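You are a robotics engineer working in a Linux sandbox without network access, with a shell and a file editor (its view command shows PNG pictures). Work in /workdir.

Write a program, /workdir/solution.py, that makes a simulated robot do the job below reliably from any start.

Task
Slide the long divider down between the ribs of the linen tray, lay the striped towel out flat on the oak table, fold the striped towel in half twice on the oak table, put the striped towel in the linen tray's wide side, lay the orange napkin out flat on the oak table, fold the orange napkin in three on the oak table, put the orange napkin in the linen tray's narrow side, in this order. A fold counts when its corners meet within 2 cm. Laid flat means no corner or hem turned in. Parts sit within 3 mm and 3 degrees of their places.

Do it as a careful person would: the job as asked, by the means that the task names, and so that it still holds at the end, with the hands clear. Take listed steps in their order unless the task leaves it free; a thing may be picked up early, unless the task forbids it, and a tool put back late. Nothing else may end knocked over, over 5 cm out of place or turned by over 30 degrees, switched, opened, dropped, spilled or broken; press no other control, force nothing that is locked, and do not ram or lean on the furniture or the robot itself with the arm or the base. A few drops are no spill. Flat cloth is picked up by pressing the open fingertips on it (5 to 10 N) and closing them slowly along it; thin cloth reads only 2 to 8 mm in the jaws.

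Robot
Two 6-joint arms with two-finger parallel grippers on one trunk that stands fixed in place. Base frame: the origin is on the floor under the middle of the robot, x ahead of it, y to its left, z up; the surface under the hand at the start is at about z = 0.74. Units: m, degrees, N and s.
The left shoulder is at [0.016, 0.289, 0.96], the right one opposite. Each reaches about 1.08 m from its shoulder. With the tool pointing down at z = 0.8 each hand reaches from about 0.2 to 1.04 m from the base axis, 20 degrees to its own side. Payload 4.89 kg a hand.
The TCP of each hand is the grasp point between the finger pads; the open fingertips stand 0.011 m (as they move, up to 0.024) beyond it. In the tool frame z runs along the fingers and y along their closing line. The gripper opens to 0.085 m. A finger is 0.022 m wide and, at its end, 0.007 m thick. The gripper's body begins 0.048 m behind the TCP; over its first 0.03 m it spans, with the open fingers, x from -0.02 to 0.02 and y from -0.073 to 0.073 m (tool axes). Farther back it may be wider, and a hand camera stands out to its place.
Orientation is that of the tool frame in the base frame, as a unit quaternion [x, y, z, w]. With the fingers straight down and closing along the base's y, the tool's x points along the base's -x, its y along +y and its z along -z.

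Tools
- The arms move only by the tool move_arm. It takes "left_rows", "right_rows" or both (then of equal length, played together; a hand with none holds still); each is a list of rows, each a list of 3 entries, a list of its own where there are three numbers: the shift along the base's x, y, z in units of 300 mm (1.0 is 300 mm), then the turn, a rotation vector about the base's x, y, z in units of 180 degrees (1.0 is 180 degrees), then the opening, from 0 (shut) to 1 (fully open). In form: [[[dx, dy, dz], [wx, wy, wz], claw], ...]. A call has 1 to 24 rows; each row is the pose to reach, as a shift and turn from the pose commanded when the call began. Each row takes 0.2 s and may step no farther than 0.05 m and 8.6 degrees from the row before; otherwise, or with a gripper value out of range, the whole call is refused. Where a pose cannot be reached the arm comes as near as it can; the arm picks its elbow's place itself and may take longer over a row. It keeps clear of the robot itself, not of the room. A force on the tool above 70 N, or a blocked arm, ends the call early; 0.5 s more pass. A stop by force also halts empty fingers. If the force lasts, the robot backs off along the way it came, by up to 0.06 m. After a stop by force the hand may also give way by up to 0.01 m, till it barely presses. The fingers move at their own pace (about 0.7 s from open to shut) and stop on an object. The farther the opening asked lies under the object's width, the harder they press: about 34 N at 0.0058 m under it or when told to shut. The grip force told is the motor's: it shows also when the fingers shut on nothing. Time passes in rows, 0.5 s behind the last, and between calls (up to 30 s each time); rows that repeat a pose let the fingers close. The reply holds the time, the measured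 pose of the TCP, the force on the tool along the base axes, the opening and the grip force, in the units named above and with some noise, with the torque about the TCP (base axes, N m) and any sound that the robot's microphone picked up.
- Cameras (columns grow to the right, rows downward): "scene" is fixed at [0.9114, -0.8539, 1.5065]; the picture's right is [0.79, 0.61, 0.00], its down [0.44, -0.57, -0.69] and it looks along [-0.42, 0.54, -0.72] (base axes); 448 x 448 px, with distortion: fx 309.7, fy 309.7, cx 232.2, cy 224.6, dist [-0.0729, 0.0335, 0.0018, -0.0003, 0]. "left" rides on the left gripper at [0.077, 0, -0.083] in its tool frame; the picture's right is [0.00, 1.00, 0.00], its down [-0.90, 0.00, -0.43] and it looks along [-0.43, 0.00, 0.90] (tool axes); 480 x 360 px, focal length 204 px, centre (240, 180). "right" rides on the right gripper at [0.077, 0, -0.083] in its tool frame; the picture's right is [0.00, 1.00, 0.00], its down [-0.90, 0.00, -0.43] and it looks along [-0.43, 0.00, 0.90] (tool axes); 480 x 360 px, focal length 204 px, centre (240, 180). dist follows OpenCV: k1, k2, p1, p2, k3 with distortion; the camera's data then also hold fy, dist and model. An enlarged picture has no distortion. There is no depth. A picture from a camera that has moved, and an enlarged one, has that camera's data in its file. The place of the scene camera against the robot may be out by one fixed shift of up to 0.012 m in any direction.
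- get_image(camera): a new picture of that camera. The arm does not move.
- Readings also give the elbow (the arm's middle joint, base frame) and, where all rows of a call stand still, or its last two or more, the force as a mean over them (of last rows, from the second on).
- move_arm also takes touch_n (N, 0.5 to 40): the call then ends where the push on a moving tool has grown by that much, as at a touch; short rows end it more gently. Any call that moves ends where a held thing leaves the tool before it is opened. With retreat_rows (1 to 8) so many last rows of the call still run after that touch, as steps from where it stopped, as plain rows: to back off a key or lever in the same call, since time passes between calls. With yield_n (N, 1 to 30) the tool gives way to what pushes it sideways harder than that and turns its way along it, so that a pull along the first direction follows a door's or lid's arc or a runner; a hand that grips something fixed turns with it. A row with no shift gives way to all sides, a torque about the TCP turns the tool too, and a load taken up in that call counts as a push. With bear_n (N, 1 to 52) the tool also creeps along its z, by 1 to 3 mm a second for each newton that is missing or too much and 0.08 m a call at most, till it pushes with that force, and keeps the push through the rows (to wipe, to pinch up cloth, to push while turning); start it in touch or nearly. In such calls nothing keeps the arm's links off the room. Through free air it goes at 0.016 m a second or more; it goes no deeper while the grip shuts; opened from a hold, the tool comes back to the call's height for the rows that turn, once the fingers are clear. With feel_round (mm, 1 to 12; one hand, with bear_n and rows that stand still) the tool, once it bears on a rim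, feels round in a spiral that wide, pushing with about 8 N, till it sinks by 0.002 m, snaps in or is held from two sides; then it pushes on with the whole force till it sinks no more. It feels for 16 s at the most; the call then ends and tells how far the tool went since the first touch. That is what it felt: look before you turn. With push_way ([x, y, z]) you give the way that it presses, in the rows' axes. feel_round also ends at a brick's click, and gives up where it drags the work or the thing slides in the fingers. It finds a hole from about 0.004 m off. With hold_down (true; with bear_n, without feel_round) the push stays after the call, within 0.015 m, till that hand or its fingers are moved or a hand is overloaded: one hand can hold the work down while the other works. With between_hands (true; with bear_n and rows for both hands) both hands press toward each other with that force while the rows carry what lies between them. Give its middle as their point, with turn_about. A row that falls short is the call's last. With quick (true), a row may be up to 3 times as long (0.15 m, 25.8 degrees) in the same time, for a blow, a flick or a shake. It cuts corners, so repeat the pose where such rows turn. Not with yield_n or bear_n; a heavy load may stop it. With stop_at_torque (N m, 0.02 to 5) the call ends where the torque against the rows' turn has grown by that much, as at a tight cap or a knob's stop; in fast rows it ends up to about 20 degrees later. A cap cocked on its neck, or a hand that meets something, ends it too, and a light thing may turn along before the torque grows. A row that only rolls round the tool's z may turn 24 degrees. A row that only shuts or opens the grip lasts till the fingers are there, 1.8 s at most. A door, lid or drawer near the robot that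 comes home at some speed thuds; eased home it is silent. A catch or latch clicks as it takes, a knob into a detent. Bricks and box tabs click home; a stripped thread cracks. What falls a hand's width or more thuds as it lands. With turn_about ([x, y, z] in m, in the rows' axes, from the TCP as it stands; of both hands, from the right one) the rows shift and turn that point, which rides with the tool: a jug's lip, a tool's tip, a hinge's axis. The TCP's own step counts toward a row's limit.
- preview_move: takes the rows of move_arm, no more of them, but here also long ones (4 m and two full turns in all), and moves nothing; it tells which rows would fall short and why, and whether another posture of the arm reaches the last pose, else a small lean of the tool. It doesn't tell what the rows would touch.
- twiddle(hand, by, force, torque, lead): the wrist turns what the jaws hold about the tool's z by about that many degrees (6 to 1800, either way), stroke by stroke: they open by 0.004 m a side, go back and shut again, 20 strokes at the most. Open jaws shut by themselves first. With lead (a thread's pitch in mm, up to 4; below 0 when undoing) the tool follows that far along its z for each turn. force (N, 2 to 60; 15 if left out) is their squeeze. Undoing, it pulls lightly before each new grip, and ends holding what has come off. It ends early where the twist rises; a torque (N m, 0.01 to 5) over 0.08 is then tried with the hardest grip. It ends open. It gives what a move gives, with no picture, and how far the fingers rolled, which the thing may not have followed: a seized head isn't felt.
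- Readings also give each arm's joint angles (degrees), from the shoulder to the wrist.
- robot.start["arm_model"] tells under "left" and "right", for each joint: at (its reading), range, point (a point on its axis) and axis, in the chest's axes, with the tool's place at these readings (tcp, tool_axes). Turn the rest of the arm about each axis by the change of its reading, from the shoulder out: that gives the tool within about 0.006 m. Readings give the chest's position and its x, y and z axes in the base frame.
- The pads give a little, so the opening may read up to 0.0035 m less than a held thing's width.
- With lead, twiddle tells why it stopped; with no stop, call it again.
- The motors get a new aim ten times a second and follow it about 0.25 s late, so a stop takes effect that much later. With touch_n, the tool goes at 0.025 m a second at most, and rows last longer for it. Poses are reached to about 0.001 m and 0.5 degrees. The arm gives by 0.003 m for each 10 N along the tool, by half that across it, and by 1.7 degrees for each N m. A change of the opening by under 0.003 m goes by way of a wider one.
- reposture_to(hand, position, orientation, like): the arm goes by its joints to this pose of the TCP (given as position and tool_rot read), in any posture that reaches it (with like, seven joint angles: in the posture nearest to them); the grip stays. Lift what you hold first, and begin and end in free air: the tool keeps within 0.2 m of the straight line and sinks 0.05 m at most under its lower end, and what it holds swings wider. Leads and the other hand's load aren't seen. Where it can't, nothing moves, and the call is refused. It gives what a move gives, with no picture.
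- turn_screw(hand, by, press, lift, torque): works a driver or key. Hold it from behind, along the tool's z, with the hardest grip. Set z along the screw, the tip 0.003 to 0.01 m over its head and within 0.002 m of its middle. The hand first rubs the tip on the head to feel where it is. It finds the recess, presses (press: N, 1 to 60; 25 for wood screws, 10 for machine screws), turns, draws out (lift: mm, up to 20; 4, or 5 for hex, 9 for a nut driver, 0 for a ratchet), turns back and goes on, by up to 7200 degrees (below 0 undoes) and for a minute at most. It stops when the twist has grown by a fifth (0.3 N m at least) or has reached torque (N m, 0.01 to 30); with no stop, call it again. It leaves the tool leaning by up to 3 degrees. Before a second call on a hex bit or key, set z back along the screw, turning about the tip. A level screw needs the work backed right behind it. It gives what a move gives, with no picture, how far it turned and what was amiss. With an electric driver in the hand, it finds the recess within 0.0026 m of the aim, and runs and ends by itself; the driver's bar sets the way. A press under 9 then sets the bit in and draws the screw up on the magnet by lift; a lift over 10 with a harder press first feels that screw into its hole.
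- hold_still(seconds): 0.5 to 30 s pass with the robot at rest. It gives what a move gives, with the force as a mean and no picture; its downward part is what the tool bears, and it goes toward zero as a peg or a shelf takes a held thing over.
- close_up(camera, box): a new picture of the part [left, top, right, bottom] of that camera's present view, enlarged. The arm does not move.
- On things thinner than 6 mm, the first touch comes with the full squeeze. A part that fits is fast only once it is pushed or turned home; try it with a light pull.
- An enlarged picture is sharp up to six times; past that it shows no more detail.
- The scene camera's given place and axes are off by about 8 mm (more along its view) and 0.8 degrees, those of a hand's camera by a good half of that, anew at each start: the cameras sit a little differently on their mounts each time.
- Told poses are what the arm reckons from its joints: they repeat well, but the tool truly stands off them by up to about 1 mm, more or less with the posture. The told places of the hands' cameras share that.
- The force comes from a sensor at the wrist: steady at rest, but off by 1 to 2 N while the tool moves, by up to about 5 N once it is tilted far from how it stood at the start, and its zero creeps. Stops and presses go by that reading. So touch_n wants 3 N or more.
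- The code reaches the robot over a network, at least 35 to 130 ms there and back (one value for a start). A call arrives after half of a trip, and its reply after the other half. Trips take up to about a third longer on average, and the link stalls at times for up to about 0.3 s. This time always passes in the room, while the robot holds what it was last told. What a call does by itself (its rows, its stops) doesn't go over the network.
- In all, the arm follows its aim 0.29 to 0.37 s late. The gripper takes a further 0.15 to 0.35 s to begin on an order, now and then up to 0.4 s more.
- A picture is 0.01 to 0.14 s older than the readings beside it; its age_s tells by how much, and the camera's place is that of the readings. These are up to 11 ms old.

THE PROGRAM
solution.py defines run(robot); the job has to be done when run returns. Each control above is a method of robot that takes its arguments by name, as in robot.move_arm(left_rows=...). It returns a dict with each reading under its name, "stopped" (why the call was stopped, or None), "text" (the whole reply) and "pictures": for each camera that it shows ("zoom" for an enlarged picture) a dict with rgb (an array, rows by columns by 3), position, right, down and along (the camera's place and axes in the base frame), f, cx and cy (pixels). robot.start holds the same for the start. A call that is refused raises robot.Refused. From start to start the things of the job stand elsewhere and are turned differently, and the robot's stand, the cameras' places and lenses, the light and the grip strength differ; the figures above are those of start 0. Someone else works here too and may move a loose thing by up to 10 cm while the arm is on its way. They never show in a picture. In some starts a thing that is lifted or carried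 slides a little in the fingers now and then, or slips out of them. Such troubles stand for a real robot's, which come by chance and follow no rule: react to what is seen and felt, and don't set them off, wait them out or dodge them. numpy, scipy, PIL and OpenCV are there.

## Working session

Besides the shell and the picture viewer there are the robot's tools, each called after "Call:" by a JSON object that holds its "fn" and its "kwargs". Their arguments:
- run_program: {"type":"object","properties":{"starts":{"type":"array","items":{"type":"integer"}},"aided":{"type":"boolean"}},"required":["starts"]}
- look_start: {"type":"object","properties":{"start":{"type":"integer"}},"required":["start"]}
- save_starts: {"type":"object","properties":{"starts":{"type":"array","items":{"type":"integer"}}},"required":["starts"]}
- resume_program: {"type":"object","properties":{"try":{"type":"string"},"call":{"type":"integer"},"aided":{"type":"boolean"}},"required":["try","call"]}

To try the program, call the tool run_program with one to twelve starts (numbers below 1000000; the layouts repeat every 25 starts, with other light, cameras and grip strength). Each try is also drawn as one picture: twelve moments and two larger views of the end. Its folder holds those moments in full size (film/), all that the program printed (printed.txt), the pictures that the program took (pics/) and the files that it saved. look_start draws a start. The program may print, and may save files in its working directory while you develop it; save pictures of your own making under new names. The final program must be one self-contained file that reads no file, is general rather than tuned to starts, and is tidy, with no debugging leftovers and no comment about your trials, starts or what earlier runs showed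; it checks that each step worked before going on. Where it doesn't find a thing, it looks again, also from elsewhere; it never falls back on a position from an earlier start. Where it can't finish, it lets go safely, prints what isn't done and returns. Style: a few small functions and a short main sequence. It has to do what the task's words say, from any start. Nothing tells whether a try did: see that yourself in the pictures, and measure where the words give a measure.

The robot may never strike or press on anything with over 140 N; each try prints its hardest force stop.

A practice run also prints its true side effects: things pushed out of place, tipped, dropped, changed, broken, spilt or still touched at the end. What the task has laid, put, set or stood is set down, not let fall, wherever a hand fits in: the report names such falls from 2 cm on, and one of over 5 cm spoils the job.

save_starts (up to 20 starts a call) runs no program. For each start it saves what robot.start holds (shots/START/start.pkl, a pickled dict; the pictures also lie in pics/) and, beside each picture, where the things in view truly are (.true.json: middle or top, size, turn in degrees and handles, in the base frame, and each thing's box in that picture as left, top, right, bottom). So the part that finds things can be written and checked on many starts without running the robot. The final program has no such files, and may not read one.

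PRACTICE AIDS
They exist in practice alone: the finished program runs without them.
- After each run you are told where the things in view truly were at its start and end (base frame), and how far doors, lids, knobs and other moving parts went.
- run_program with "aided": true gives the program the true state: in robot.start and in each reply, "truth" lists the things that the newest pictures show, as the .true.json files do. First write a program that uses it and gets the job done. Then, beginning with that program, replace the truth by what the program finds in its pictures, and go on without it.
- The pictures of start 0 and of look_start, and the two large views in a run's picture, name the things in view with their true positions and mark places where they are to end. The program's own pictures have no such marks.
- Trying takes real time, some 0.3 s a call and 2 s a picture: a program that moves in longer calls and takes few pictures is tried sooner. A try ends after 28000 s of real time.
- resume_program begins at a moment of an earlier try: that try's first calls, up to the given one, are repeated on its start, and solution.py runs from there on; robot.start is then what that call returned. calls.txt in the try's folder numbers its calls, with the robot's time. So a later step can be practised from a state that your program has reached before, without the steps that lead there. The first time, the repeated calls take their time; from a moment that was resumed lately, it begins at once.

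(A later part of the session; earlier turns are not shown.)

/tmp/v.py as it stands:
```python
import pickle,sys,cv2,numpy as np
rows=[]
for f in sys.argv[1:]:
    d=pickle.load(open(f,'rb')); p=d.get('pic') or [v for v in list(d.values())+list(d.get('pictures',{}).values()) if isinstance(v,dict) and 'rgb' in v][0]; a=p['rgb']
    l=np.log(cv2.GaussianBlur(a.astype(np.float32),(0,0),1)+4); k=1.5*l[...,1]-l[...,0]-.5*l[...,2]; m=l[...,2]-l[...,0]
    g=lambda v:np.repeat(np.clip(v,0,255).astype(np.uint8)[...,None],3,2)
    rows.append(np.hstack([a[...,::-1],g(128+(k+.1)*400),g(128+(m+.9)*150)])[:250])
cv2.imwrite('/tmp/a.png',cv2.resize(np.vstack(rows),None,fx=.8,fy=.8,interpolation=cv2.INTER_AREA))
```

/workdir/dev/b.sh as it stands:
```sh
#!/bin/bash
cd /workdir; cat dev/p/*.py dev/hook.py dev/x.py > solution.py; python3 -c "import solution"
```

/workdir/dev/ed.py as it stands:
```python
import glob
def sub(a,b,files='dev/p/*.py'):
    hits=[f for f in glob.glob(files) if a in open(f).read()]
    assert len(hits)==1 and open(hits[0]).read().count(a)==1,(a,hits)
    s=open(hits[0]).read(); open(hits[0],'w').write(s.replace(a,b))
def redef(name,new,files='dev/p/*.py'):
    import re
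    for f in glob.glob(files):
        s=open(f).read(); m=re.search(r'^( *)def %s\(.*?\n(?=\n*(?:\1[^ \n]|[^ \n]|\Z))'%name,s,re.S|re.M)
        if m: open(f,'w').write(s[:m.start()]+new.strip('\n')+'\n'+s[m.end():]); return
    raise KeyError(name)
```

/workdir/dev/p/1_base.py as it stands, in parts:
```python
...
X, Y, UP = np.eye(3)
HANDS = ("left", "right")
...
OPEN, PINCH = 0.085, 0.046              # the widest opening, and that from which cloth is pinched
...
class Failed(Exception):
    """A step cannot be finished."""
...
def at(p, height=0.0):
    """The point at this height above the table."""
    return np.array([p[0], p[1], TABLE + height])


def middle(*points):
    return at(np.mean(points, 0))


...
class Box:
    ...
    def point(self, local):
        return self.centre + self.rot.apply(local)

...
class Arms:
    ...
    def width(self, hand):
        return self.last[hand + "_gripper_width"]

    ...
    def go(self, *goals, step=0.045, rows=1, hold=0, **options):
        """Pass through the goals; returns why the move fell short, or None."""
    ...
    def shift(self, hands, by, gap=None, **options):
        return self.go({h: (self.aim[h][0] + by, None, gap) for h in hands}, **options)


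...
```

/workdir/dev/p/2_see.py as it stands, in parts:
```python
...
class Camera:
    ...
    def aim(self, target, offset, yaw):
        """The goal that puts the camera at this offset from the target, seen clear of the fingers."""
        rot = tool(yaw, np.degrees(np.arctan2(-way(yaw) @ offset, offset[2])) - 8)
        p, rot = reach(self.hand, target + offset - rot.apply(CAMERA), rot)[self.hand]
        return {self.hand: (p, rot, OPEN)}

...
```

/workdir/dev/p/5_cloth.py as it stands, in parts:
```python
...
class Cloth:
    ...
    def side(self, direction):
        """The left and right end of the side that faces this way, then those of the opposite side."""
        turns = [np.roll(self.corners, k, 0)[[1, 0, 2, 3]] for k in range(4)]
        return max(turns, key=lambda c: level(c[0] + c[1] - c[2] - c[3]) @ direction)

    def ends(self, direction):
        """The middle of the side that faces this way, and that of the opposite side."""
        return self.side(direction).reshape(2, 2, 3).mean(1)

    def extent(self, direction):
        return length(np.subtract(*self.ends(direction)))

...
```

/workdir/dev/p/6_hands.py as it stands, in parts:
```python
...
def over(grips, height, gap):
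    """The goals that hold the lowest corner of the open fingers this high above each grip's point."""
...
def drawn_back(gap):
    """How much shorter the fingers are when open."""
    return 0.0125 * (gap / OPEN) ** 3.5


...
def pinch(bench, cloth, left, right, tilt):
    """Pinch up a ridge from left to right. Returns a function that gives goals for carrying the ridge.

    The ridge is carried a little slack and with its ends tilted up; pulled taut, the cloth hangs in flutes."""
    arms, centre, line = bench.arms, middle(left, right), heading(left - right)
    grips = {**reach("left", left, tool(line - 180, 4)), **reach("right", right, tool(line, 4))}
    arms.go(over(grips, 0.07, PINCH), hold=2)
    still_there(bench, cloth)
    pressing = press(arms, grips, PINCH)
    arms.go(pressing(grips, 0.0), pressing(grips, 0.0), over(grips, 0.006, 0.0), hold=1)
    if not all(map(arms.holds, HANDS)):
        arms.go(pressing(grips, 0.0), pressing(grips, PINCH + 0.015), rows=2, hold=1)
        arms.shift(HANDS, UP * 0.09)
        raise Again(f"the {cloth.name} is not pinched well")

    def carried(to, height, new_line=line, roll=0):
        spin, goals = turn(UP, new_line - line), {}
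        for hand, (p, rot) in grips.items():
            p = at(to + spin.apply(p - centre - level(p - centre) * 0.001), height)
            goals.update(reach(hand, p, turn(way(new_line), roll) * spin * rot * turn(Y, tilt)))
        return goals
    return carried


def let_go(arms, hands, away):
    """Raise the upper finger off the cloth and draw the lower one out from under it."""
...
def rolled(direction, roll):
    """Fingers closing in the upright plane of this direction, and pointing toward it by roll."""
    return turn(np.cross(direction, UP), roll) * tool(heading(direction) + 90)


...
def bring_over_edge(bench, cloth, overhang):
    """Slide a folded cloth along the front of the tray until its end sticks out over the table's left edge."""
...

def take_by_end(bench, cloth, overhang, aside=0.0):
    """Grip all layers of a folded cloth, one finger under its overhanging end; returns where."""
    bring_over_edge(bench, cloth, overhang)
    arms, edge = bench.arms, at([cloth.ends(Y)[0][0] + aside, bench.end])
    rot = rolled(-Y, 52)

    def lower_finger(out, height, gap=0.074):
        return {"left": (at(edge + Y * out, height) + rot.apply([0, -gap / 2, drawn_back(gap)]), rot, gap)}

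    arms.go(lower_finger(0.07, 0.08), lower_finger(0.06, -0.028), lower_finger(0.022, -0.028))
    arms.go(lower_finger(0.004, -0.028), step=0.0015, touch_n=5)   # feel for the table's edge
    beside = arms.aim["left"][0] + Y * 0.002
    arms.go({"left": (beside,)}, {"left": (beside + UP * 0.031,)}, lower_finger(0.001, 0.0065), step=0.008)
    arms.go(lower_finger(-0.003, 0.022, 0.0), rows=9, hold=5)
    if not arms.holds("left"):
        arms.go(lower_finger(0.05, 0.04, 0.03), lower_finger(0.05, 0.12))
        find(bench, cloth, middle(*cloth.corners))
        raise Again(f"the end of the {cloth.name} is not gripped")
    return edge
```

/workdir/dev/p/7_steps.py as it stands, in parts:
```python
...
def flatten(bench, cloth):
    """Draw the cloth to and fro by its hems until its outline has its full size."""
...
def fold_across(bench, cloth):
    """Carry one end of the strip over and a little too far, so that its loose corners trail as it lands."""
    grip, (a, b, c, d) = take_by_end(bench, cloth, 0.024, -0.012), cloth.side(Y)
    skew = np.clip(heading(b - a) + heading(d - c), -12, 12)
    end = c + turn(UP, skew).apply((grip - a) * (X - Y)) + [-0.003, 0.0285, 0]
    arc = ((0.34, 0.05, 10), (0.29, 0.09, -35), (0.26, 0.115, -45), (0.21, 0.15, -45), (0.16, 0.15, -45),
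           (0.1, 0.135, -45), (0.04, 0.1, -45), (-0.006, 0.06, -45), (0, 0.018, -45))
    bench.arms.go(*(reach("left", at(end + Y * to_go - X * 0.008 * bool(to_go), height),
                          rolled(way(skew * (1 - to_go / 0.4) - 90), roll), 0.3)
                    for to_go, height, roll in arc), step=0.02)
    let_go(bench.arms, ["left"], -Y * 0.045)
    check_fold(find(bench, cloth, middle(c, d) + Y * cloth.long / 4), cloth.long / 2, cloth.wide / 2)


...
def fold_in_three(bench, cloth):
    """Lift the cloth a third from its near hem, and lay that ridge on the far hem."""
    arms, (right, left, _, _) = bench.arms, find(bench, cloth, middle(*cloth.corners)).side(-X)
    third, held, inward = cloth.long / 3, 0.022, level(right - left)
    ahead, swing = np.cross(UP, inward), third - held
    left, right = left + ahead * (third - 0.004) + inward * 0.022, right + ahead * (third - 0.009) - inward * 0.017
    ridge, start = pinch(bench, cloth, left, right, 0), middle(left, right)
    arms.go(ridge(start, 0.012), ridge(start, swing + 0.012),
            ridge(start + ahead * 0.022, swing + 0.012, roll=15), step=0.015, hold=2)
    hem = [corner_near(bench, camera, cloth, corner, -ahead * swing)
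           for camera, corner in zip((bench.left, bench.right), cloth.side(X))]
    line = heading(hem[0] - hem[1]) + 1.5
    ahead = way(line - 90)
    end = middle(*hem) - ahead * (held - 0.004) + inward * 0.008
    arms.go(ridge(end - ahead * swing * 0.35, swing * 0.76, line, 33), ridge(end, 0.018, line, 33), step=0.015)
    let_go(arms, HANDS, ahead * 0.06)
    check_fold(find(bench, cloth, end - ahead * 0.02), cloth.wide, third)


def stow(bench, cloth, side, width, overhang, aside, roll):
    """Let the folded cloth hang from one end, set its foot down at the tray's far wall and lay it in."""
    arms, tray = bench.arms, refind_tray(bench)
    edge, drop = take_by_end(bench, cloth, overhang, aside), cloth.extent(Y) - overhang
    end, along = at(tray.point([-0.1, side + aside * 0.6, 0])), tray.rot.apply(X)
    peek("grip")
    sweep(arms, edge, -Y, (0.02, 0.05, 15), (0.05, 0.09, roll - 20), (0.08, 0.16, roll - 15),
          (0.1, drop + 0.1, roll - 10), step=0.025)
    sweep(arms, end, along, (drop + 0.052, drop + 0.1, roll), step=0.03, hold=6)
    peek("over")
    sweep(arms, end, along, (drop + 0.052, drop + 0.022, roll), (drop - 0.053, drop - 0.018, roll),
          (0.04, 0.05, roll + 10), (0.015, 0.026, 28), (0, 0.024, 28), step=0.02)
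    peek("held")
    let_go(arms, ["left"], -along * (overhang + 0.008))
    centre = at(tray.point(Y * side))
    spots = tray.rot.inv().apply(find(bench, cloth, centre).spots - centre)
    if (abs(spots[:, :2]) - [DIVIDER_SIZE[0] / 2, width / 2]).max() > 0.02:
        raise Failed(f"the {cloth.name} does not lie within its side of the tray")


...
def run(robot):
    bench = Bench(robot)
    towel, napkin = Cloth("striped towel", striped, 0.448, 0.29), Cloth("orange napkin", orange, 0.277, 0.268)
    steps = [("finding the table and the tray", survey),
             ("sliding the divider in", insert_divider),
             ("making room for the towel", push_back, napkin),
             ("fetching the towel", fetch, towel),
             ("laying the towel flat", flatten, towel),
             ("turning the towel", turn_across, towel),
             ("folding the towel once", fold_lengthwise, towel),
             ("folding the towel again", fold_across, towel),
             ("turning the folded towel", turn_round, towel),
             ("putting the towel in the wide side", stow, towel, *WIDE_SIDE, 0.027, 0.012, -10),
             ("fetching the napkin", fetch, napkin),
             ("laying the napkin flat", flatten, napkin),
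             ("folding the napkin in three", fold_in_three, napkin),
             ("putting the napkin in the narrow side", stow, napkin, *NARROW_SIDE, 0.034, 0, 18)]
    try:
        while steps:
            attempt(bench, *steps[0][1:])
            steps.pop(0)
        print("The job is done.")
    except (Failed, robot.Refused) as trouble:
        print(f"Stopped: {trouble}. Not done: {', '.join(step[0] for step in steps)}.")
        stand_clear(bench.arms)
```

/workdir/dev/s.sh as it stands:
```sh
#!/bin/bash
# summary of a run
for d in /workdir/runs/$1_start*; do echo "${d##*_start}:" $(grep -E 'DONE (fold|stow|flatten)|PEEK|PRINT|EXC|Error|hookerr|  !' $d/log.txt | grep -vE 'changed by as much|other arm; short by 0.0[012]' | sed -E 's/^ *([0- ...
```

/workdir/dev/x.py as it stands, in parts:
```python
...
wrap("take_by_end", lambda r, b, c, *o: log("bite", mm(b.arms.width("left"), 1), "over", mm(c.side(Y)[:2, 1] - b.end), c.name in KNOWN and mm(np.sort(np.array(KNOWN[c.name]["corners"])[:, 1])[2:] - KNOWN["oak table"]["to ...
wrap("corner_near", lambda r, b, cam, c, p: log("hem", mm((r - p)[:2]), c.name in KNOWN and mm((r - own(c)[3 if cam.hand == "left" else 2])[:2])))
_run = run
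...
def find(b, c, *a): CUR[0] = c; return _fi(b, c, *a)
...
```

```bash
cd /workdir; bash dev/s.sh 068
```

```text
25: 295 fl 1.0| 328 Trying again: the striped towel is not pinched well.| 356 Trying again: the striped towel is not pinched well.| 383 Trying again: the striped towel is not pinched well.|427 F1 E[[-7,-8],[4,-8]]|489 F2 E[[2,11],[0,6],[8,3]]max11|grip D[8,3,5,13]|over D[7,5,2,35]|held D[8,3,3,21]|606 stow E[[2,-3],[6,0],[-4,-1]]max10 x[-124,101]y[-81,78]top29|691 fl 0.99| 706 Trying again: the orange napkin is not pinched well.| 731 Trying again: the orange napkin is not pinched well.| 756 ! stopped in row 5 (right hand): the force on the tool passed its limit at 70 N (the readings are from after the stop) CP| 758 Trying again: the orange napkin is not pinched well.| 784 hookerr corner_near TypeError('<lambda>() takes 5 positional arguments but 6 were given')| 784 hookerr corner_near TypeError('<lambda>() takes 5 positional arguments but 6 were given')| 790 ! left hand out of reach, : row 5 (row 5: joint 3 at its end (1 is at the shoulder); short by 0.012| 797 Stopped: the outline of the folded orange napkin is 5 cm off. Not done: folding the napkin in three, putting the napkin in the nar|
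30: 248 fl 1.0| 283 Trying again: the striped towel is not pinched well.| 311 Trying again: the striped towel is not pinched well.| 338 Trying again: the striped towel is not pinched well.| 366 Trying again: the striped towel is not pinched well.|409 F1 E[[-1,-7],[4,-7]]|468 F2 E[[0,10],[-2,9],[6,3]]max10|grip D[7,4,6,11]|over D[6,7,4,11]|held D[6,5,4,12]|582 stow E[[0,-9],[5,-9],[-5,-5]]max12 x[-128,100]y[-75,78]top29|666 fl 0.99| 679 hookerr corner_near TypeError('<lambda>() takes 5 positional arguments but 6 were given')| 679 hookerr corner_near TypeError('<lambda>() takes 5 positional arguments but 6 were given')|692 F3 H[76,95]lat[4,10]in[12,8,-2,0]|grip H[75,94]lat[9,8]|over D[73,77]|held H[72,97]lat[-2,17]|766 stow H[74,97]lat[2,16]in[10,2,1,3] x[-129,149]y[-57,44]top25| 766 The job is done.|
33: 201 fl 1.0| 235 Trying again: the striped towel is not pinched well.|276 F1 E[[-2,-9],[3,-8]]|338 F2 E[[0,4],[-2,5],[8,1]]max10|grip D[4,4,7,7]|over D[11,9,8,7]|held D[6,6,4,6]|447 stow E[[2,2],[8,2],[-3,-1]]max11 x[-121,102]y[-80,82]top30|531 fl 1.0| 548 Trying again: the orange napkin is not pinched well.| 573 hookerr corner_near TypeError('<lambda>() takes 5 positional arguments but 6 were given')| 573 hookerr corner_near TypeError('<lambda>() takes 5 positional arguments but 6 were given')|586 F3 H[80,92]lat[7,10]in[-4,-13,1,3]|grip H[78,93]lat[9,10]|over D[80,85]|held H[79,76]lat[0,13]|672 stow H[81,76]lat[5,11]in[3,11,3,1] x[-135,150]y[-56,40]top27| 672 The job is done.|
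36: 322 fl 1.0| 354 Trying again: the striped towel is not pinched well.| 380 Trying again: the striped towel is not pinched well.| 409 Trying again: the striped towel is not pinched well.|449 F1 E[[-9,-8],[-5,-7]]|510 F2 E[[-1,9],[-2,3],[5,-5]]max15|grip D[15,6,8,12]|over D[9,9,9,11]|held D[11,3,7,5]|619 stow E[[3,-2],[4,1],[-2,4]]max8 x[-123,100]y[-80,81]top30|704 fl 1.0| 718 hookerr corner_near TypeError('<lambda>() takes 5 positional arguments but 6 were given')| 718 hookerr corner_near TypeError('<lambda>() takes 5 positional arguments but 6 were given')|731 F3 H[81,100]lat[3,9]in[6,6,-1,2]|grip H[77,101]lat[5,10]|over D[76,87]|held H[76,101]lat[-4,14]|807 stow H[76,101]lat[0,13]in[11,4,-3,1] x[-131,149]y[-55,51]top28| 807 The job is done.|
39: 67 Trying again: the divider slipped out of the fingers.| 205 ! left hand out of reach, : row 12 (row 12: joint 3 at its end (1 is at the shoulder); short by 0.007| 217 Trying again: the divider is not gripped.| 263 ! left hand out of reach, : row 12 (row 12: joint 3 at its end (1 is at the shoulder); short by 0.006| 276 ! stopped in row 24 (left hand): the held thing left the tool CP| 276 Trying again: the divider slipped out of the fingers.|542 fl 0.98| 577 Trying again: the striped towel is not pinched well.|621 F1 E[[-43,-7],[-1,-11]]|684 F2 E[[-5,9],[-4,-1],[13,-1]]max21|grip D[9,3,16,8]|over D[193,175,221,174]|held D[69,66,106,70]| 806 Stopped: the striped towel does not lie within its side of the tray. Not done: putting the towel in the wide side, fetching the na|
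4: 67 ! stopped in row 9 (left hand): the held thing left the tool CP| 67 Trying again: the divider slipped out of the fingers.| 138 ! left hand out of reach, : row 12 (row 12: joint 3 at its end (1 is at the shoulder); short by 0.005|297 fl 1.0| 334 Trying again: the striped towel is not pinched well.| 362 Trying again: the striped towel is not pinched well.|407 F1 E[[-3,-7],[2,-7]]|464 F2 E[[1,3],[0,4],[7,1]]max7|grip D[4,2,6,6]|over D[16,3,4,10]|held D[15,2,4,8]|575 stow E[[2,2],[4,3],[-3,-2]]max9 x[-127,97]y[-81,78]top30|672 fl 1.0| 688 Trying again: the orange napkin is not pinched well.| 711 ! stopped in row 5 (right hand): the force on the tool passed its limit at 70 N (the readings are from after the stop) CP| 713 Trying again: the orange napkin is not pinched well.| 740 Trying again: the orange napkin is not pinched well.| 764 hookerr corner_near TypeError('<lambda>() takes 5 positional arguments but 6 were given')| 764 hookerr corner_near TypeError('<lambda>() takes 5 positional arguments but 6 were given')|777 F3 H[77,92]lat[6,10]in[5,3,-1,2]|grip H[75,91]lat[11,9]|over D[74,93]|held H[74,103]lat[6,14]|852 stow H[75,103]lat[2,13]in[9,3,-2,1] x[-136,148]y[-51,55]top27| 852 The job is done.|
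41: 248 fl 0.99| 278 Trying again: the striped towel is not pinched well.|319 F1 E[[-1,-7],[4,-6]]|376 F2 E[[-1,9],[-3,8],[7,2]]max12|grip D[12,4,7,8]|over D[5,6,6,10]|held D[15,6,6,10]|497 stow E[[4,-5],[8,-5],[-6,-3]]max14 x[-132,97]y[-79,78]top27|586 fl 1.0| 601 Trying again: the orange napkin is not pinched well.| 626 Trying again: the orange napkin is not pinched well.| 650 hookerr corner_near TypeError('<lambda>() takes 5 positional arguments but 6 were given')| 650 hookerr corner_near TypeError('<lambda>() takes 5 positional arguments but 6 were given')|664 F3 H[83,103]lat[2,6]in[3,3,1,0]|grip H[78,104]lat[0,8]|over D[80,91]|held H[83,102]lat[-2,9]|741 stow H[83,102]lat[1,9]in[4,0,0,1] x[-130,149]y[-49,56]top29| 741 The job is done.|
42: 206 fl 1.0| 239 Trying again: the striped towel is not pinched well.| 265 Trying again: the striped towel is not pinched well.| 291 Trying again: the striped towel is not pinched well.| 317 Trying again: the striped towel is not pinched well.| 345 Trying again: the striped towel is not pinched well.|386 F1 E[[-39,-9],[2,-10]]|445 F2 E[[2,12],[2,1],[9,0]]max14|grip D[19,4,7,6]|over D[34,14,16,18]|held D[21,5,5,11]|554 stow E[[3,-4],[3,3],[-5,-1]]max9 x[-126,98]y[-80,85]top31|644 fl 1.0| 658 hookerr corner_near TypeError('<lambda>() takes 5 positional arguments but 6 were given')| 658 hookerr corner_near TypeError('<lambda>() takes 5 positional arguments but 6 were given')|671 F3 H[83,99]lat[2,10]in[4,2,1,2]|grip H[66,97]lat[1,12]|over D[77,83]|held H[77,84]lat[-5,14]|748 stow H[78,83]lat[3,14]in[3,7,0,4] x[-136,150]y[-54,43]top29| 748 The job is done.|
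43: 210 fl 1.0|259 F1 E[[0,-8],[2,-7]]|321 F2 E[[4,1],[3,4],[7,1]]max7|grip D[3,1,3,7]|over D[9,5,6,10]|held D[7,2,2,10]|436 stow E[[-2,1],[0,0],[-4,-3]]max5 x[-126,95]y[-79,82]top29|529 fl 1.0| 545 Trying again: the orange napkin is not pinched well.| 572 Trying again: the orange napkin is not pinched well.| 598 Trying again: the orange napkin is not pinched well.| 624 Trying again: the orange napkin is not pinched well.| 648 hookerr corner_near TypeError('<lambda>() takes 5 positional arguments but 6 were given')| 648 hookerr corner_near TypeError('<lambda>() takes 5 positional arguments but 6 were given')|662 F3 H[87,87]lat[3,8]in[6,5,0,0]|grip H[87,83]lat[8,12]|over D[89,72]|held H[86,68]lat[-4,13]|740 stow H[94,68]lat[3,12]in[4,21,14,-3] x[-129,150]y[-51,53]top20| 740 The job is done.|
47: 246 fl 0.99|292 F1 E[[-9,-10],[3,-9]]|346 F2 E[[11,13],[5,5],[9,2]]max17|grip D[11,3,4,9]|over D[15,6,6,22]|held D[12,3,3,14]|458 stow E[[-3,-5],[0,0],[-6,-3]]max7 x[-125,94]y[-78,82]top42|542 fl 0.99| 557 Trying again: the orange napkin is not pinched well.| 581 Trying again: the orange napkin is not pinched well.| 604 hookerr corner_near TypeError('<lambda>() takes 5 positional arguments but 6 were given')| 604 hookerr corner_near TypeError('<lambda>() takes 5 positional arguments but 6 were given')|617 F3 H[79,104]lat[7,12]in[7,4,-2,0]|grip H[71,103]lat[5,13]|over D[77,87]|held H[75,85]lat[-3,14]|697 stow H[76,85]lat[5,13]in[6,6,-1,2] x[-133,153]y[-53,44]top26| 697 The job is done.|
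48: 258 fl 1.0| 292 Trying again: the striped towel is not pinched well.| 321 Trying again: the striped towel is not pinched well.|364 F1 E[[-2,-6],[3,-5]]|425 F2 E[[5,3],[5,3],[5,2]]max6|grip D[17,3,3,8]|over D[13,7,7,12]|held D[10,2,3,7]|556 stow E[[-3,3],[-2,4],[-4,-1]]max5 x[-142,86]y[-69,81]top37|648 fl 1.0| 662 Trying again: the orange napkin is not pinched well.| 687 hookerr corner_near TypeError('<lambda>() takes 5 positional arguments but 6 were given')| 687 hookerr corner_near TypeError('<lambda>() takes 5 positional arguments but 6 were given')|701 F3 H[80,97]lat[3,7]in[5,4,1,1]|grip H[76,97]lat[5,7]|over D[79,84]|held H[77,82]lat[-1,9]|781 stow H[79,83]lat[2,9]in[6,8,-2,-1] x[-134,149]y[-56,43]top25| 781 The job is done.|
49: 329 fl 1.0| 364 Trying again: the striped towel is not pinched well.|409 F1 E[[-3,-7],[3,-6]]|492 F2 E[[7,7],[6,5],[5,2]]max10|grip D[13,3,4,12]|over D[5,3,3,13]|held D[4,3,2,15]|607 stow E[[-3,-6],[-2,-5],[-4,-3]]max7 x[-130,95]y[-76,77]top26|706 fl 1.0| 722 Trying again: the orange napkin is not pinched well.| 748 Trying again: the orange napkin is not pinched well.| 775 Trying again: the orange napkin is not pinched well.| 801 Trying again: the orange napkin is not pinched well.| 827 Trying again: the orange napkin is not pinched well.| 852 hookerr corner_near TypeError('<lambda>() takes 5 positional arguments but 6 were given')| 852 hookerr corner_near TypeError('<lambda>() takes 5 positional arguments but 6 were given')|865 F3 H[86,92]lat[4,10]in[3,4,2,2]|grip H[82,92]lat[2,12]|over D[88,74]|held H[87,76]lat[-1,11]|942 stow H[91,77]lat[0,10]in[4,12,0,-1] x[-131,148]y[-45,46]top27| 942 The job is done.|
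```

```bash
cd /workdir && for s in 25 30 42 43 49 4; do echo $s; grep -E "pinch" runs/068_start$s/log.txt | grep -v PRINT | sed -E "s/Again\(.*well'\)//" | cut -c1-100; done; ls runs/067_start* -d | head -1; tail -50 $(ls runs/067_start* -d | head -1)/solution.py 2>/dev/null | head -5; ls runs/068_start25 | grep -v pkl
```

```text
25
 328 RAISE pinch  ['[1.9,0.0]', '[61.7,62.0]', '[61.1,61.1]']
 356 RAISE pinch  ['[1.9,0.0]', '[61.7,60.1]', '[61.7,61.7]']
 383 RAISE pinch  ['[2.5,0.0]', '[61.1,61.7]', '[60.8,60.8]']
 408 pinch [2.5,1.9]
 706 RAISE pinch  ['[1.9,0.0]', '[61.7,61.7]', '[61.1,60.8]']
 731 RAISE pinch  ['[1.5,0.0]', '[61.7,62.0]', '[61.1,61.1]']
 758 RAISE pinch  ['[0.0,1.9]', '[60.8,41.2]', '[0.0,0.0]']
 781 pinch [1.9,0.9]
30
 283 RAISE pinch  ['[0.0,0.0]', '[60.7,61.2]', '[60.7,61.2]']
 311 RAISE pinch  ['[0.0,0.0]', '[62.4,61.7]', '[61.2,61.7]']
 338 RAISE pinch  ['[1.9,0.0]', '[61.9,62.4]', '[60.7,60.7]']
 366 RAISE pinch  ['[0.0,1.9]', '[62.4,61.7]', '[61.2,60.7]']
 390 pinch [1.9,1.9]
 676 pinch [1.9,1.9]
42
 239 RAISE pinch  ['[0.0,2.5]', '[62.9,62.0]', '[60.8,61.1]']
 265 RAISE pinch  ['[0.0,2.5]', '[62.9,62.0]', '[61.1,60.8]']
 291 RAISE pinch  ['[0.0,2.5]', '[62.9,62.9]', '[61.1,61.7]']
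 317 RAISE pinch  ['[0.0,2.5]', '[62.9,61.7]', '[61.1,60.8]']
 345 RAISE pinch  ['[0.0,2.5]', '[62.9,62.0]', '[61.1,60.8]']
 367 pinch [2.5,2.5]
 655 pinch [1.9,1.9]
43
 240 pinch [2.2,2.2]
 545 RAISE pinch  ['[0.0,1.9]', '[52.9,61.4]', '[60.7,60.7]']
 572 RAISE pinch  ['[1.9,0.0]', '[62.2,61.4]', '[61.1,61.4]']
 598 RAISE pinch  ['[1.9,0.0]', '[60.3,62.2]', '[61.4,60.7]']
 624 RAISE pinch  ['[1.9,0.0]', '[61.4,61.1]', '[60.7,61.4]']
 645 pinch [1.5,1.9]
49
 364 RAISE pinch  ['[0.0,2.4]', '[62.4,62.1]', '[61.6,61.1]']
 389 pinch [2.4,2.4]
 722 RAISE pinch  ['[0.0,0.0]', '[53.1,62.7]', '[61.1,60.8]']
 748 RAISE pinch  ['[1.9,0.0]', '[63.2,63.2]', '[61.1,61.1]']
 775 RAISE pinch  ['[1.9,0.0]', '[55.7,61.1]', '[61.6,66.9]']
 801 RAISE pinch  ['[1.9,0.0]', '[62.4,62.4]', '[60.8,60.8]']
 827 RAISE pinch  ['[0.0,1.9]', '[61.1,62.1]', '[61.6,61.1]']
 849 pinch [1.9,1.9]
4
 334 RAISE pinch  ['[0.0,2.4]', '[62.0,62.4]', '[61.2,61.2]']
 362 RAISE pinch  ['[0.0,2.0]', '[62.4,62.0]', '[61.2,60.8]']
 388 pinch [2.0,2.4]
 688 RAISE pinch  ['[2.0,0.0]', '[62.4,62.0]', '[60.8,60.8]']
 713 RAISE pinch  ['[0.0,2.0]', '[60.8,42.0]', '[0.0,0.0]']
 740 RAISE pinch  ['[2.0,0.8]', '[58.4,62.0]', '[61.2,60.8]']
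 761 pinch [2.0,2.0]
runs/067_start26
def print(*a, **k):
    import builtins; builtins.print(*a, **k)
    if not k: log("PRINT", str(a[0])[:130])
run = guarded(lambda robot: _run(Spy(robot)))
_lg = let_go
calls.txt
film
film.png
log.txt
pics
printed.txt
solution.py
```

```bash
cd /workdir && tail -36 runs/067_start26/solution.py; grep -n "def pinch" -A16 runs/067_start26/solution.py | head -40; for s in $(ls -d runs/067_start* | head -4); do grep -E "EXP|mode" $s/log.txt | cut -c1-170 | head -8; done
```

```text
    if ONLY and things and (things[0].name[0] if step.__name__ != "push_back" else "s") != ONLY(): return
    if step.__name__ in ("insert_divider", "stow"): return
    return _at(b, step, *things)
CUR = [None]
_fi = find
def find(b, c, *a): CUR[0] = c; return _fi(b, c, *a)
DROP = []
_pu = pick_up_divider
def pick_up_divider(b):
    d = _pu(b)
    if DROP and DROP.pop():
        rng = np.random.default_rng(int(b.tray.centre[0] * 1e5)); t = rng.uniform(0.15, 1); seat = at(b.tray.point(Y * SLOT), 0.085)
        d = carry(b.arms, d, (at(d.centre, 0.09), d.rot))
        carry(b.arms, d, (d.centre + (seat - d.centre) * t, turn(UP, heading(d.rot.apply(X)) * (1 - t)) * turn(X, rng.choice([-12, 12])))); b.arms.shift(["left"], 0, 0.02, hold=3); log("PRINT drop at %.2f" % t); raise Again("test drop")
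    return d

def fold_in_three(bench, cloth):
    arms = bench.arms; rng = np.random.default_rng(int(bench.end * 1e6))
    global PRESS
    for n in range(4):
        G = 0.046; tag, PRESS, rows, pitch = (('B', 4.5, 8, 4), ('C', 8, 1, 4), ('D', 4.5, 1, 4), ('E', 8, 3, 0))[(n + int(bench.end * 1e6)) % 4]
        right, left, _, _ = find(bench, cloth, middle(*cloth.corners)).side(-X); o = own(cloth)
        inward = level(right - left); ahead = np.cross(UP, inward); third = cloth.long / 3
        left, right = left + ahead * (third + -0.005) + inward * 0.022, right + ahead * (third + -0.005) - inward * 0.017
        line = heading(left - right)
        grips = {**reach("left", left, tool(line - 180, pitch)), **reach("right", right, tool(line, pitch))}
        pressing = press(arms, grips, G); PRESS = 8; bench.left.look(); pre = mm(length(own(cloth) - o).max()); t = CLOCK[0]
        arms.go(pressing(grips, 0.0), rows=rows, hold=1); t = CLOCK[0] - t
        F = [arms.push(h) for h in HANDS]
        arms.shift(HANDS, UP * 0.007, hold=1); bench.left.look(); bench.right.look(); q = own(cloth)
        log("EXP", tag, n, "pre", pre, "t%.0f" % t, len(REC) - 2, *(f"{h[0]} s {mm((p - o[i]) @ ahead)} f {mm((o[j] - p) @ ahead)} in {mm(abs((p - (2 * o[i] + o[j]) / 3) @ inward))} near {mm((q[i] - o[i]) @ ahead)} far {mm((o[j] - q[j]) @ ahead)} w {mm(arms.width(h), 1)} F {f}" for h, p, i, j, f in (("left", left, 0, 3, F[0]), ("right", right, 1, 2, F[1]))))
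        arms.go(pressing(grips, 0.0)); arms.go(pressing(grips, G + 0.015), rows=3, hold=1)
        arms.shift(HANDS, UP * 0.09)
        if n < 3:
            find(bench, cloth, middle(*cloth.corners))
            if cloth.misfit(cloth.long, cloth.wide).min() < -0.01: flatten(bench, cloth)
773:def pinch(bench, cloth, left, right, tilt):
774-    """Pinch up a ridge from left to right. Returns a function that gives goals for carrying the ridge.
775-
776-    The ridge is carried a little slack and with its ends tilted up; pulled taut, the cloth hangs in flutes."""
777-    arms, centre, line = bench.arms, middle(left, right), heading(left - right)
778-    grips = {**reach("left", left, tool(line - 180, 4)), **reach("right", right, tool(line, 4))}
779-    arms.go(over(grips, 0.07, PINCH), hold=2)
780-    still_there(bench, cloth)
781-    pressing = press(arms, grips, PINCH)
782-    arms.go(pressing(grips, 0.0), rows=8, hold=4)
783-    arms.shift(HANDS, UP * 0.007, hold=1)
784-    if min(map(arms.width, HANDS)) < 0.00165:
785-        arms.go(pressing(grips, 0.0), pressing(grips, PINCH + 0.015), rows=5, hold=2)
786-        arms.shift(HANDS, UP * 0.09)
787-        raise Again(f"the {cloth.name} is not pinched well")
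788-
789-    def carried(to, height, new_line=line, roll=0):
 150 EXP B 0 pre 1 t8 36 l s 89 f 181 in 21 near 25 far 17 w 2.0 F 6.2 r s 88 f 179 in 20 near 22 far 9 w 2.0 F 26.2
 219 EXP C 1 pre 1 t2 43 l s 90 f 177 in 22 near 23 far 17 w 2.0 F 10.6 r s 88 f 189 in 18 near 20 far 19 w 2.4 F 24.9
 284 EXP D 2 pre 0 t2 50 l s 92 f 177 in 22 near 27 far 14 w 2.4 F 6.2 r s 86 f 183 in 19 near 19 far 14 w 2.4 F 6.1
 311 EXP E 3 pre 0 t8 55 l s 92 f 164 in 19 near 26 far 3 w 2.0 F 9.9 r s 87 f 169 in 20 near 19 far -1 w 2.0 F 30.3
 152 EXP D 0 pre 0 t2 36 l s 87 f 182 in 22 near 22 far 17 w 2.0 F 7.4 r s 84 f 194 in 20 near 16 far 20 w 2.3 F 8.8
 180 EXP E 1 pre 0 t8 41 l s 87 f 179 in 21 near 23 far 17 w 2.3 F 15.4 r s 86 f 186 in 18 near 18 far 13 w 2.0 F 10.4
 256 EXP B 2 pre 0 t4 48 l s 86 f 184 in 23 near 21 far 19 w 2.0 F 3.8 r s 84 f 195 in 21 near 18 far 22 w 2.0 F 2.2
 326 EXP C 3 pre 0 t2 55 l s 87 f 185 in 21 near 20 far 20 w 2.0 F 11.3 r s 85 f 193 in 21 near 18 far 20 w 2.3 F 11.5
 134 EXP D 0 pre 0 t3 36 l s 88 f 184 in 17 near 22 far 19 w 1.9 F 8.2 r s 86 f 193 in 23 near 23 far 20 w 1.9 F 1.6
 157 EXP E 1 pre 0 t4 41 l s 84 f 185 in 15 near 19 far 19 w 1.9 F 8.6 r s 88 f 167 in 29 near 20 far 3 w 1.9 F 5.4
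 181 EXP B 2 pre 1 t6 46 l s 85 f 183 in 14 near 18 far 17 w 1.9 F 8.3 r s 87 f 170 in 29 near 20 far 6 w 1.9 F 4.0
 244 EXP C 3 pre 0 t2 53 l s 88 f 182 in 20 near 22 far 18 w 1.9 F 10.6 r s 86 f 194 in 19 near 19 far 22 w 1.9 F 11.8
 139 EXP D 0 pre 0 t2 36 l s 92 f 178 in 21 near 26 far 12 w 1.9 F 6.8 r s 89 f 189 in 20 near 21 far 19 w 1.9 F 8.4
 212 EXP E 1 pre 0 t8 43 l s 91 f 178 in 22 near 26 far 17 w 1.9 F 9.7 r s 90 f 188 in 22 near 23 far 29 w 1.9 F 3.0
 284 EXP B 2 pre 1 t5 50 l s 91 f 178 in 21 near 25 far 15 w 1.9 F 5.2 r s 90 f 190 in 22 near 23 far 39 w 1.9 F 2.7
 349 EXP C 3 pre 0 t2 57 l s 91 f 180 in 22 near 25 far 19 w 1.9 F 11.4 r s 89 f 189 in 23 near 22 far 18 w 1.9 F 6.6
```

```bash
cd /workdir && cat > /tmp/e.py <<'EOF'
exec(open('dev/ed.py').read())
sub('''    arms.go(pressing(grips, 0.0), pressing(grips, 0.0), over(grips, 0.006, 0.0), hold=1)
''','''    arms.go(pressing(grips, 0.0), hold=1)
    arms.shift(HANDS, UP * 0.007, hold=1)
''')
sub("pressing(grips, PINCH + 0.015), rows=2, hold=1)","pressing(grips, PINCH + 0.015), rows=5, hold=2)")
EOF
python3 /tmp/e.py; sed -i 's/wrap("corner_near", lambda r, b, cam, c, p: log("hem", mm((r - p)\[:2\])/wrap("corner_near", lambda r, b, cam, c, p, sh: log("hem", mm((r - p - sh)[:2])/' dev/x0.py; cp dev/x0.py dev/x.py; grep -n corner_near dev/x.py | cut -c1-150; grep -E "see|bite|PEEK|pinch|DONE" runs/068_start39/log.txt | tail -24 | cut -c1-170; python3 dev/v.py 068 'fold_lengthwise|fold_across' 39,42
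```

```text
34:wrap("corner_near", lambda r, b, cam, c, p, sh: log("hem", mm((r - p - sh)[:2]), c.name in KNOWN and mm((r - own(c)[3 if cam.hand == "left" else 2]
 558 see 150 turn_across s [256,-117] sides [439,293,447,296] own [438,293,445,296] open 1.0 top 5 err [1,1,3,1]
 558 DONE turn_across 
 560 see 151 fold_lengthwise s [256,-117] sides [439,293,447,296] own [438,293,445,296] open 1.0 top 5 err [1,1,3,1]
 577 RAISE pinch Again('the striped towel is not pinched well') ['[0.0,2.3]', '[61.6,61.6]', '[61.6,60.7]']
 577 PRINT Trying again: the striped towel is not pinched well.
 591 see 154 fold_lengthwise s [258,-117] sides [443,289,451,287] own [441,288,447,290] open 1.0 top 6 err [1,2,3,4]
 601 pinch [2.3,2.3]
 621 see 157 fold_lengthwise s [198,-106] sides [449,148,449,148] own [442,43,448,11] open 0.52 top 19 err [9,5,1,5]
 621 DONE fold_lengthwise E[[-43,-7],[-1,-11]]
 640 see 158 bring_over_edge s [100,560] sides [460,148,448,148] own [443,43,448,11] open 0.52 top 20 err [3,2,7,8]
 655 see 159 bring_over_edge s [101,611] sides [460,152,448,146] own [441,43,447,11] open 0.52 top 20 err [12,5,2,5]
 667 bite 2.8 over [21,25] [13,15]
 684 see 160 fold_across s [97,500] sides [228,156,227,148] own [19,16,17,13] open 0.27 top 47 err [12,9,3,3]
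 684 DONE fold_across E[[-5,9],[-4,-1],[13,-1]]max21
 702 see 161 turn_round s [144,-19] sides [229,155,230,151] own [19,16,18,14] open 0.27 top 47 err [13,8,3,3]
 728 see 162 turn_round s [138,-19] sides [228,146,222,157] own [17,11,18,13] open 0.27 top 49 err [3,10,9,1]
 728 DONE turn_round 
 757 see 174 bring_over_edge s [101,674] sides [228,148,224,156] own [16,12,17,14] open 0.27 top 48 err [2,10,9,3]
 768 see 175 bring_over_edge s [101,728] sides [228,150,222,155] own [16,12,18,15] open 0.27 top 49 err [3,8,9,5]
 781 bite 2.8 over [31,19] [14,28]
 781 PEEK grip stow 176 D[9,3,16,8]
 792 PEEK over stow 177 D[193,175,221,174]
 797 PEEK held stow 178 D[69,66,106,70]
 806 see 179 stow s [397,495] sides [156,206,274,158] own [129,35,181,68] open 0.28 top 68 err [14,9,8,19]
```

View /workdir/runs/068_start39/film.png

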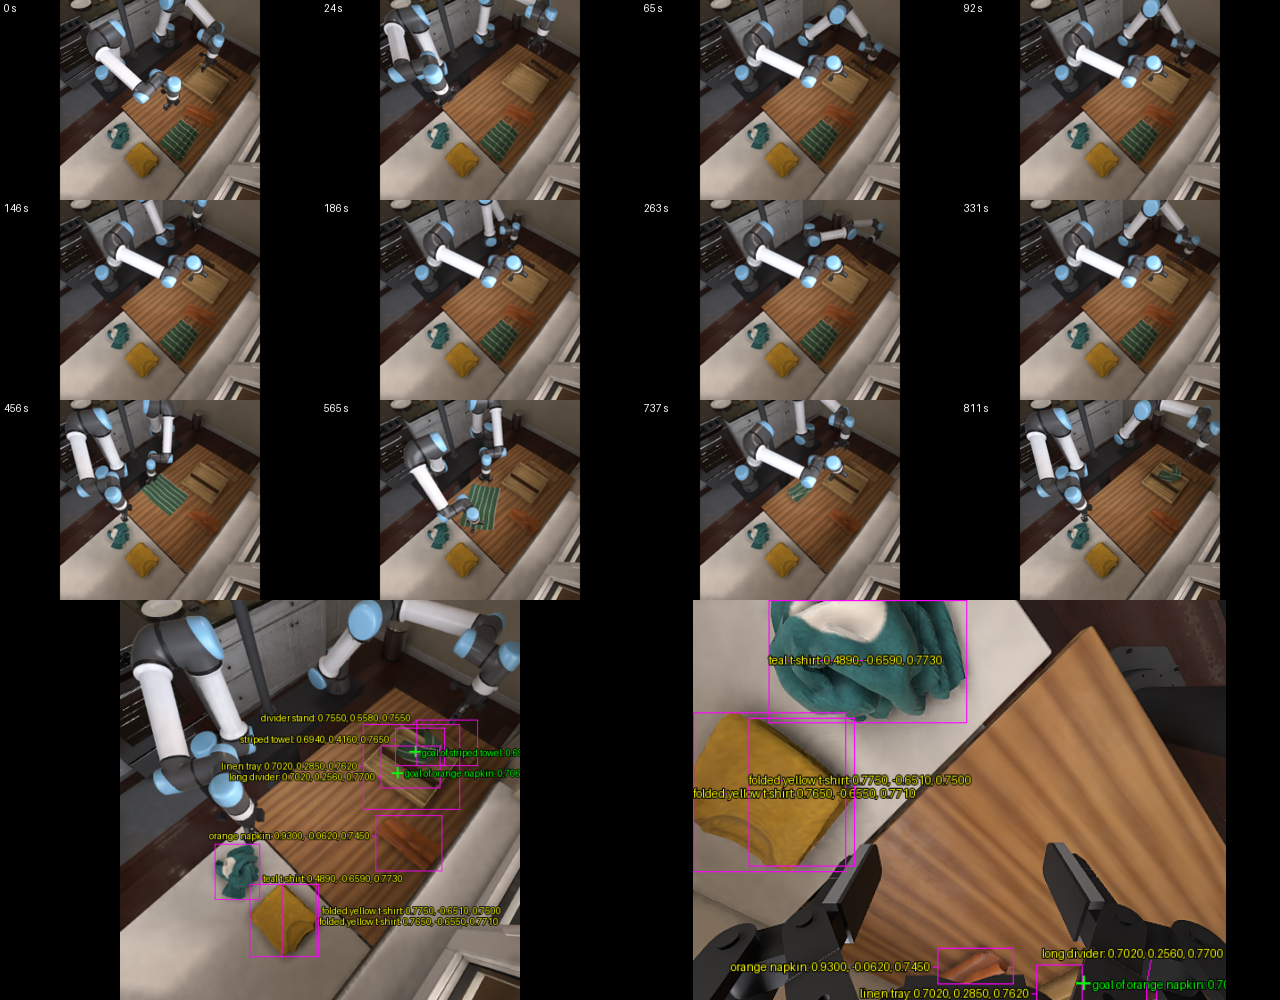

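```bash
cd /workdir && for d in runs/068_start*; do echo ${d##*start} $(grep -E "bite" $d/log.txt | cut -c10-); done
```

```text
25 2.5 over [25,27] [19,20] 4.0 over [33,19] [6,30]
30 2.4 over [25,23] [19,25] 4.1 over [27,23] [11,26] 2.4 over [37,33] [16,24]
33 2.2 over [25,23] [19,25] 4.1 over [31,23] [13,28] 2.2 over [39,29] [19,25]
36 2.3 over [21,27] [17,18] 4.1 over [29,23] [14,27] 2.3 over [37,33] [20,23]
39 2.8 over [21,25] [13,15] 2.8 over [31,19] [14,28]
4 2.4 over [23,21] [16,22] 4.4 over [31,17] [12,30] 2.4 over [39,25] [17,24]
41 2.9 over [23,23] [18,25] 4.4 over [27,23] [17,33] 2.9 over [37,33] [22,30]
42 2.8 over [21,27] [18,18] 4.0 over [31,21] [16,27] 2.5 over [33,33] [14,24]
43 2.2 over [23,21] [16,21] 4.1 over [31,17] [9,27] 3.0 over [35,33] [13,20]
47 2.9 over [23,27] [19,19] 4.4 over [29,17] [15,28] 2.3 over [35,29] [24,26]
48 2.5 over [25,21] [19,22] 4.0 over [33,29] [20,28] 2.5 over [37,33] [22,22]
49 2.9 over [27,13] [20,27] 4.8 over [29,21] [8,29] 2.4 over [39,31] [22,27]
```

View /tmp/a.png

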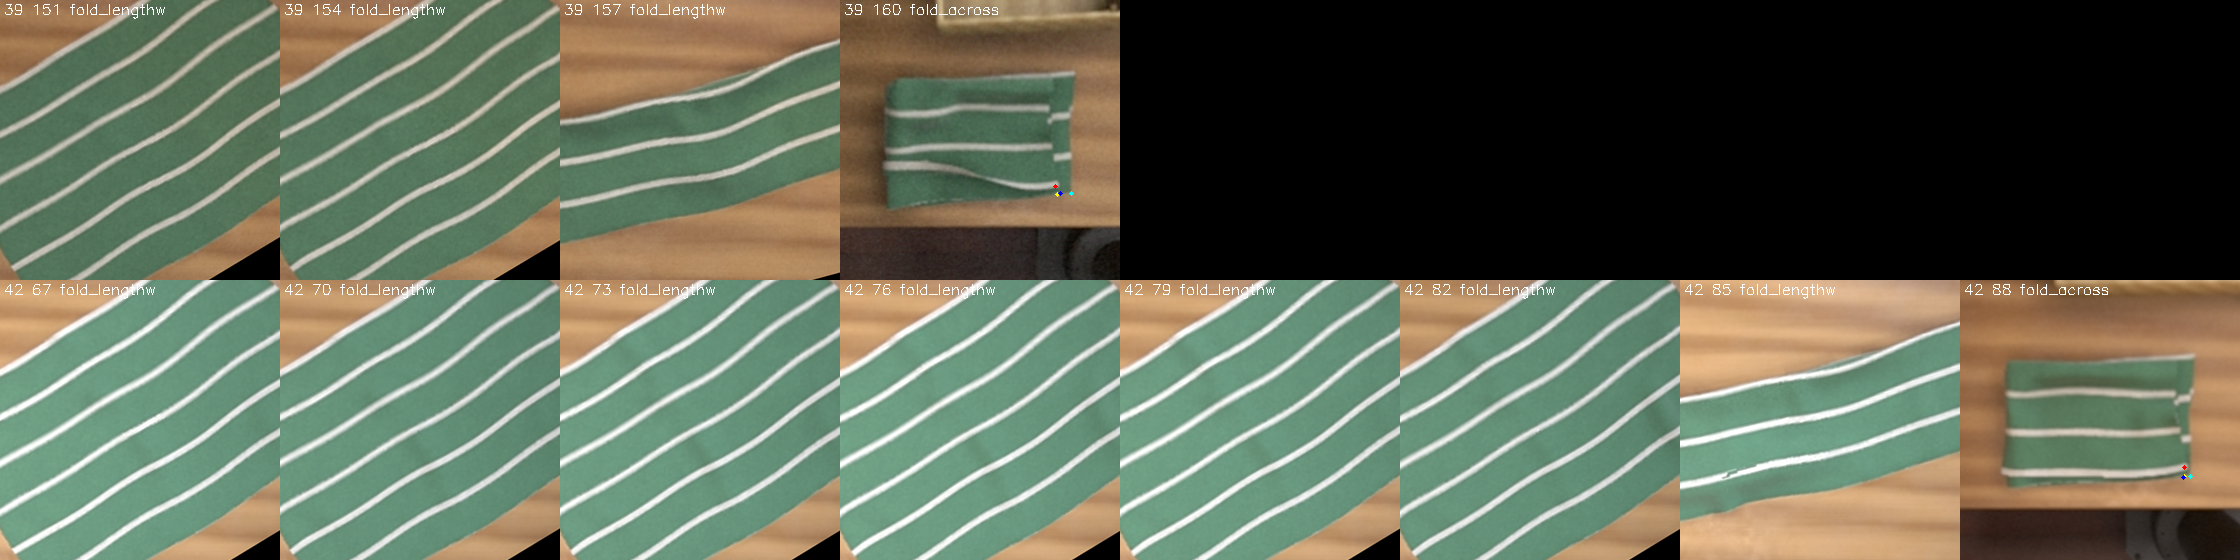

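```bash
cd /workdir && cat > /tmp/e.py <<'EOF'
exec(open('dev/ed.py').read())
s=open('dev/p/6_hands.py').read()
i=s.index('def take_by_end')
s=s[:i]+'''def take_by_end(bench, cloth, overhang, aside, thickness):
    """Grip all layers of a folded cloth, one finger under its overhanging end; returns where and how deep."""
    arms, rot = bench.arms, rolled(-Y, 52)

    def lower_finger(out, height, gap=0.074):
        return {"left": (at(edge + Y * out, height) + rot.apply([0, -gap / 2, drawn_back(gap)]), rot, gap)}

    for deeper, needed in ((0, thickness), (0.008, thickness * 0.9), (0.016, thickness * 0.8)):
        bring_over_edge(bench, cloth, overhang + deeper)
        edge = at([cloth.ends(Y)[0][0] + aside, bench.end])
        arms.go(lower_finger(0.07, 0.08), lower_finger(0.06, -0.028), lower_finger(0.022, -0.028))
        arms.go(lower_finger(0.004, -0.028), step=0.0015, touch_n=5)   # feel for the table's edge
        beside = arms.aim["left"][0] + Y * 0.002
        arms.go({"left": (beside,)}, {"left": (beside + UP * 0.031,)}, lower_finger(0.001, 0.0065), step=0.008)
        arms.go(lower_finger(-0.003, 0.022, 0.0), rows=9, hold=5)
        if arms.width("left") > needed:
            return edge, overhang + deeper
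        let_go(arms, ["left"], Y * 0.05)
        find(bench, cloth, middle(*cloth.corners))
    raise Failed(f"the layers of the {cloth.name} are not gripped together")
'''
open('dev/p/6_hands.py','w').write(s)
sub("grip, (a, b, c, d) = take_by_end(bench, cloth, 0.024, -0.012), cloth.side(Y)","(grip, _), (a, b, c, d) = take_by_end(bench, cloth, 0.024, -0.012, 0.0018), cloth.side(Y)")
sub("def stow(bench, cloth, side, width, overhang, aside, roll):","def stow(bench, cloth, side, width, overhang, aside, thickness, roll):")
sub('''    edge, drop = take_by_end(bench, cloth, overhang, aside), cloth.extent(Y) - overhang
    end, along = at(tray.point([-0.1, side + aside * 0.6, 0])), tray.rot.apply(X)
''','''    edge, overhang = take_by_end(bench, cloth, overhang, aside, thickness)
    end, along, drop = at(tray.point([-0.1, side + aside * 0.6, 0])), tray.rot.apply(X), cloth.extent(Y) - overhang
''')
sub("0.027, 0.012, -10)","0.027, 0.012, 0.0034, -10)")
sub("0.034, 0, 18)","0.034, 0, 0.002, 18)")
sub('''    arms, (right, left, _, _) = bench.arms, find(bench, cloth, middle(*cloth.corners)).side(-X)
    third,''','''    flatten(bench, find(bench, cloth, middle(*cloth.corners)))
    arms, (right, left, _, _) = bench.arms, cloth.side(-X)
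    third,''')
EOF
python3 /tmp/e.py; grep -h bite runs/06[0-5]_start*/log.txt | awk '{print $3}' | sort -n | uniq -c | tr '\n' ';'; bash dev/b.sh
```

```text
      1 1.9;      1 2.2;      9 2.3;     10 2.4;      1 2.5;      3 2.7;      5 2.9;      2 3.0;      3 4.0;      1 4.1;      3 4.3;      3 4.4;      1 4.5;      1 42.0;      1 47.2;      1 63.4;
```

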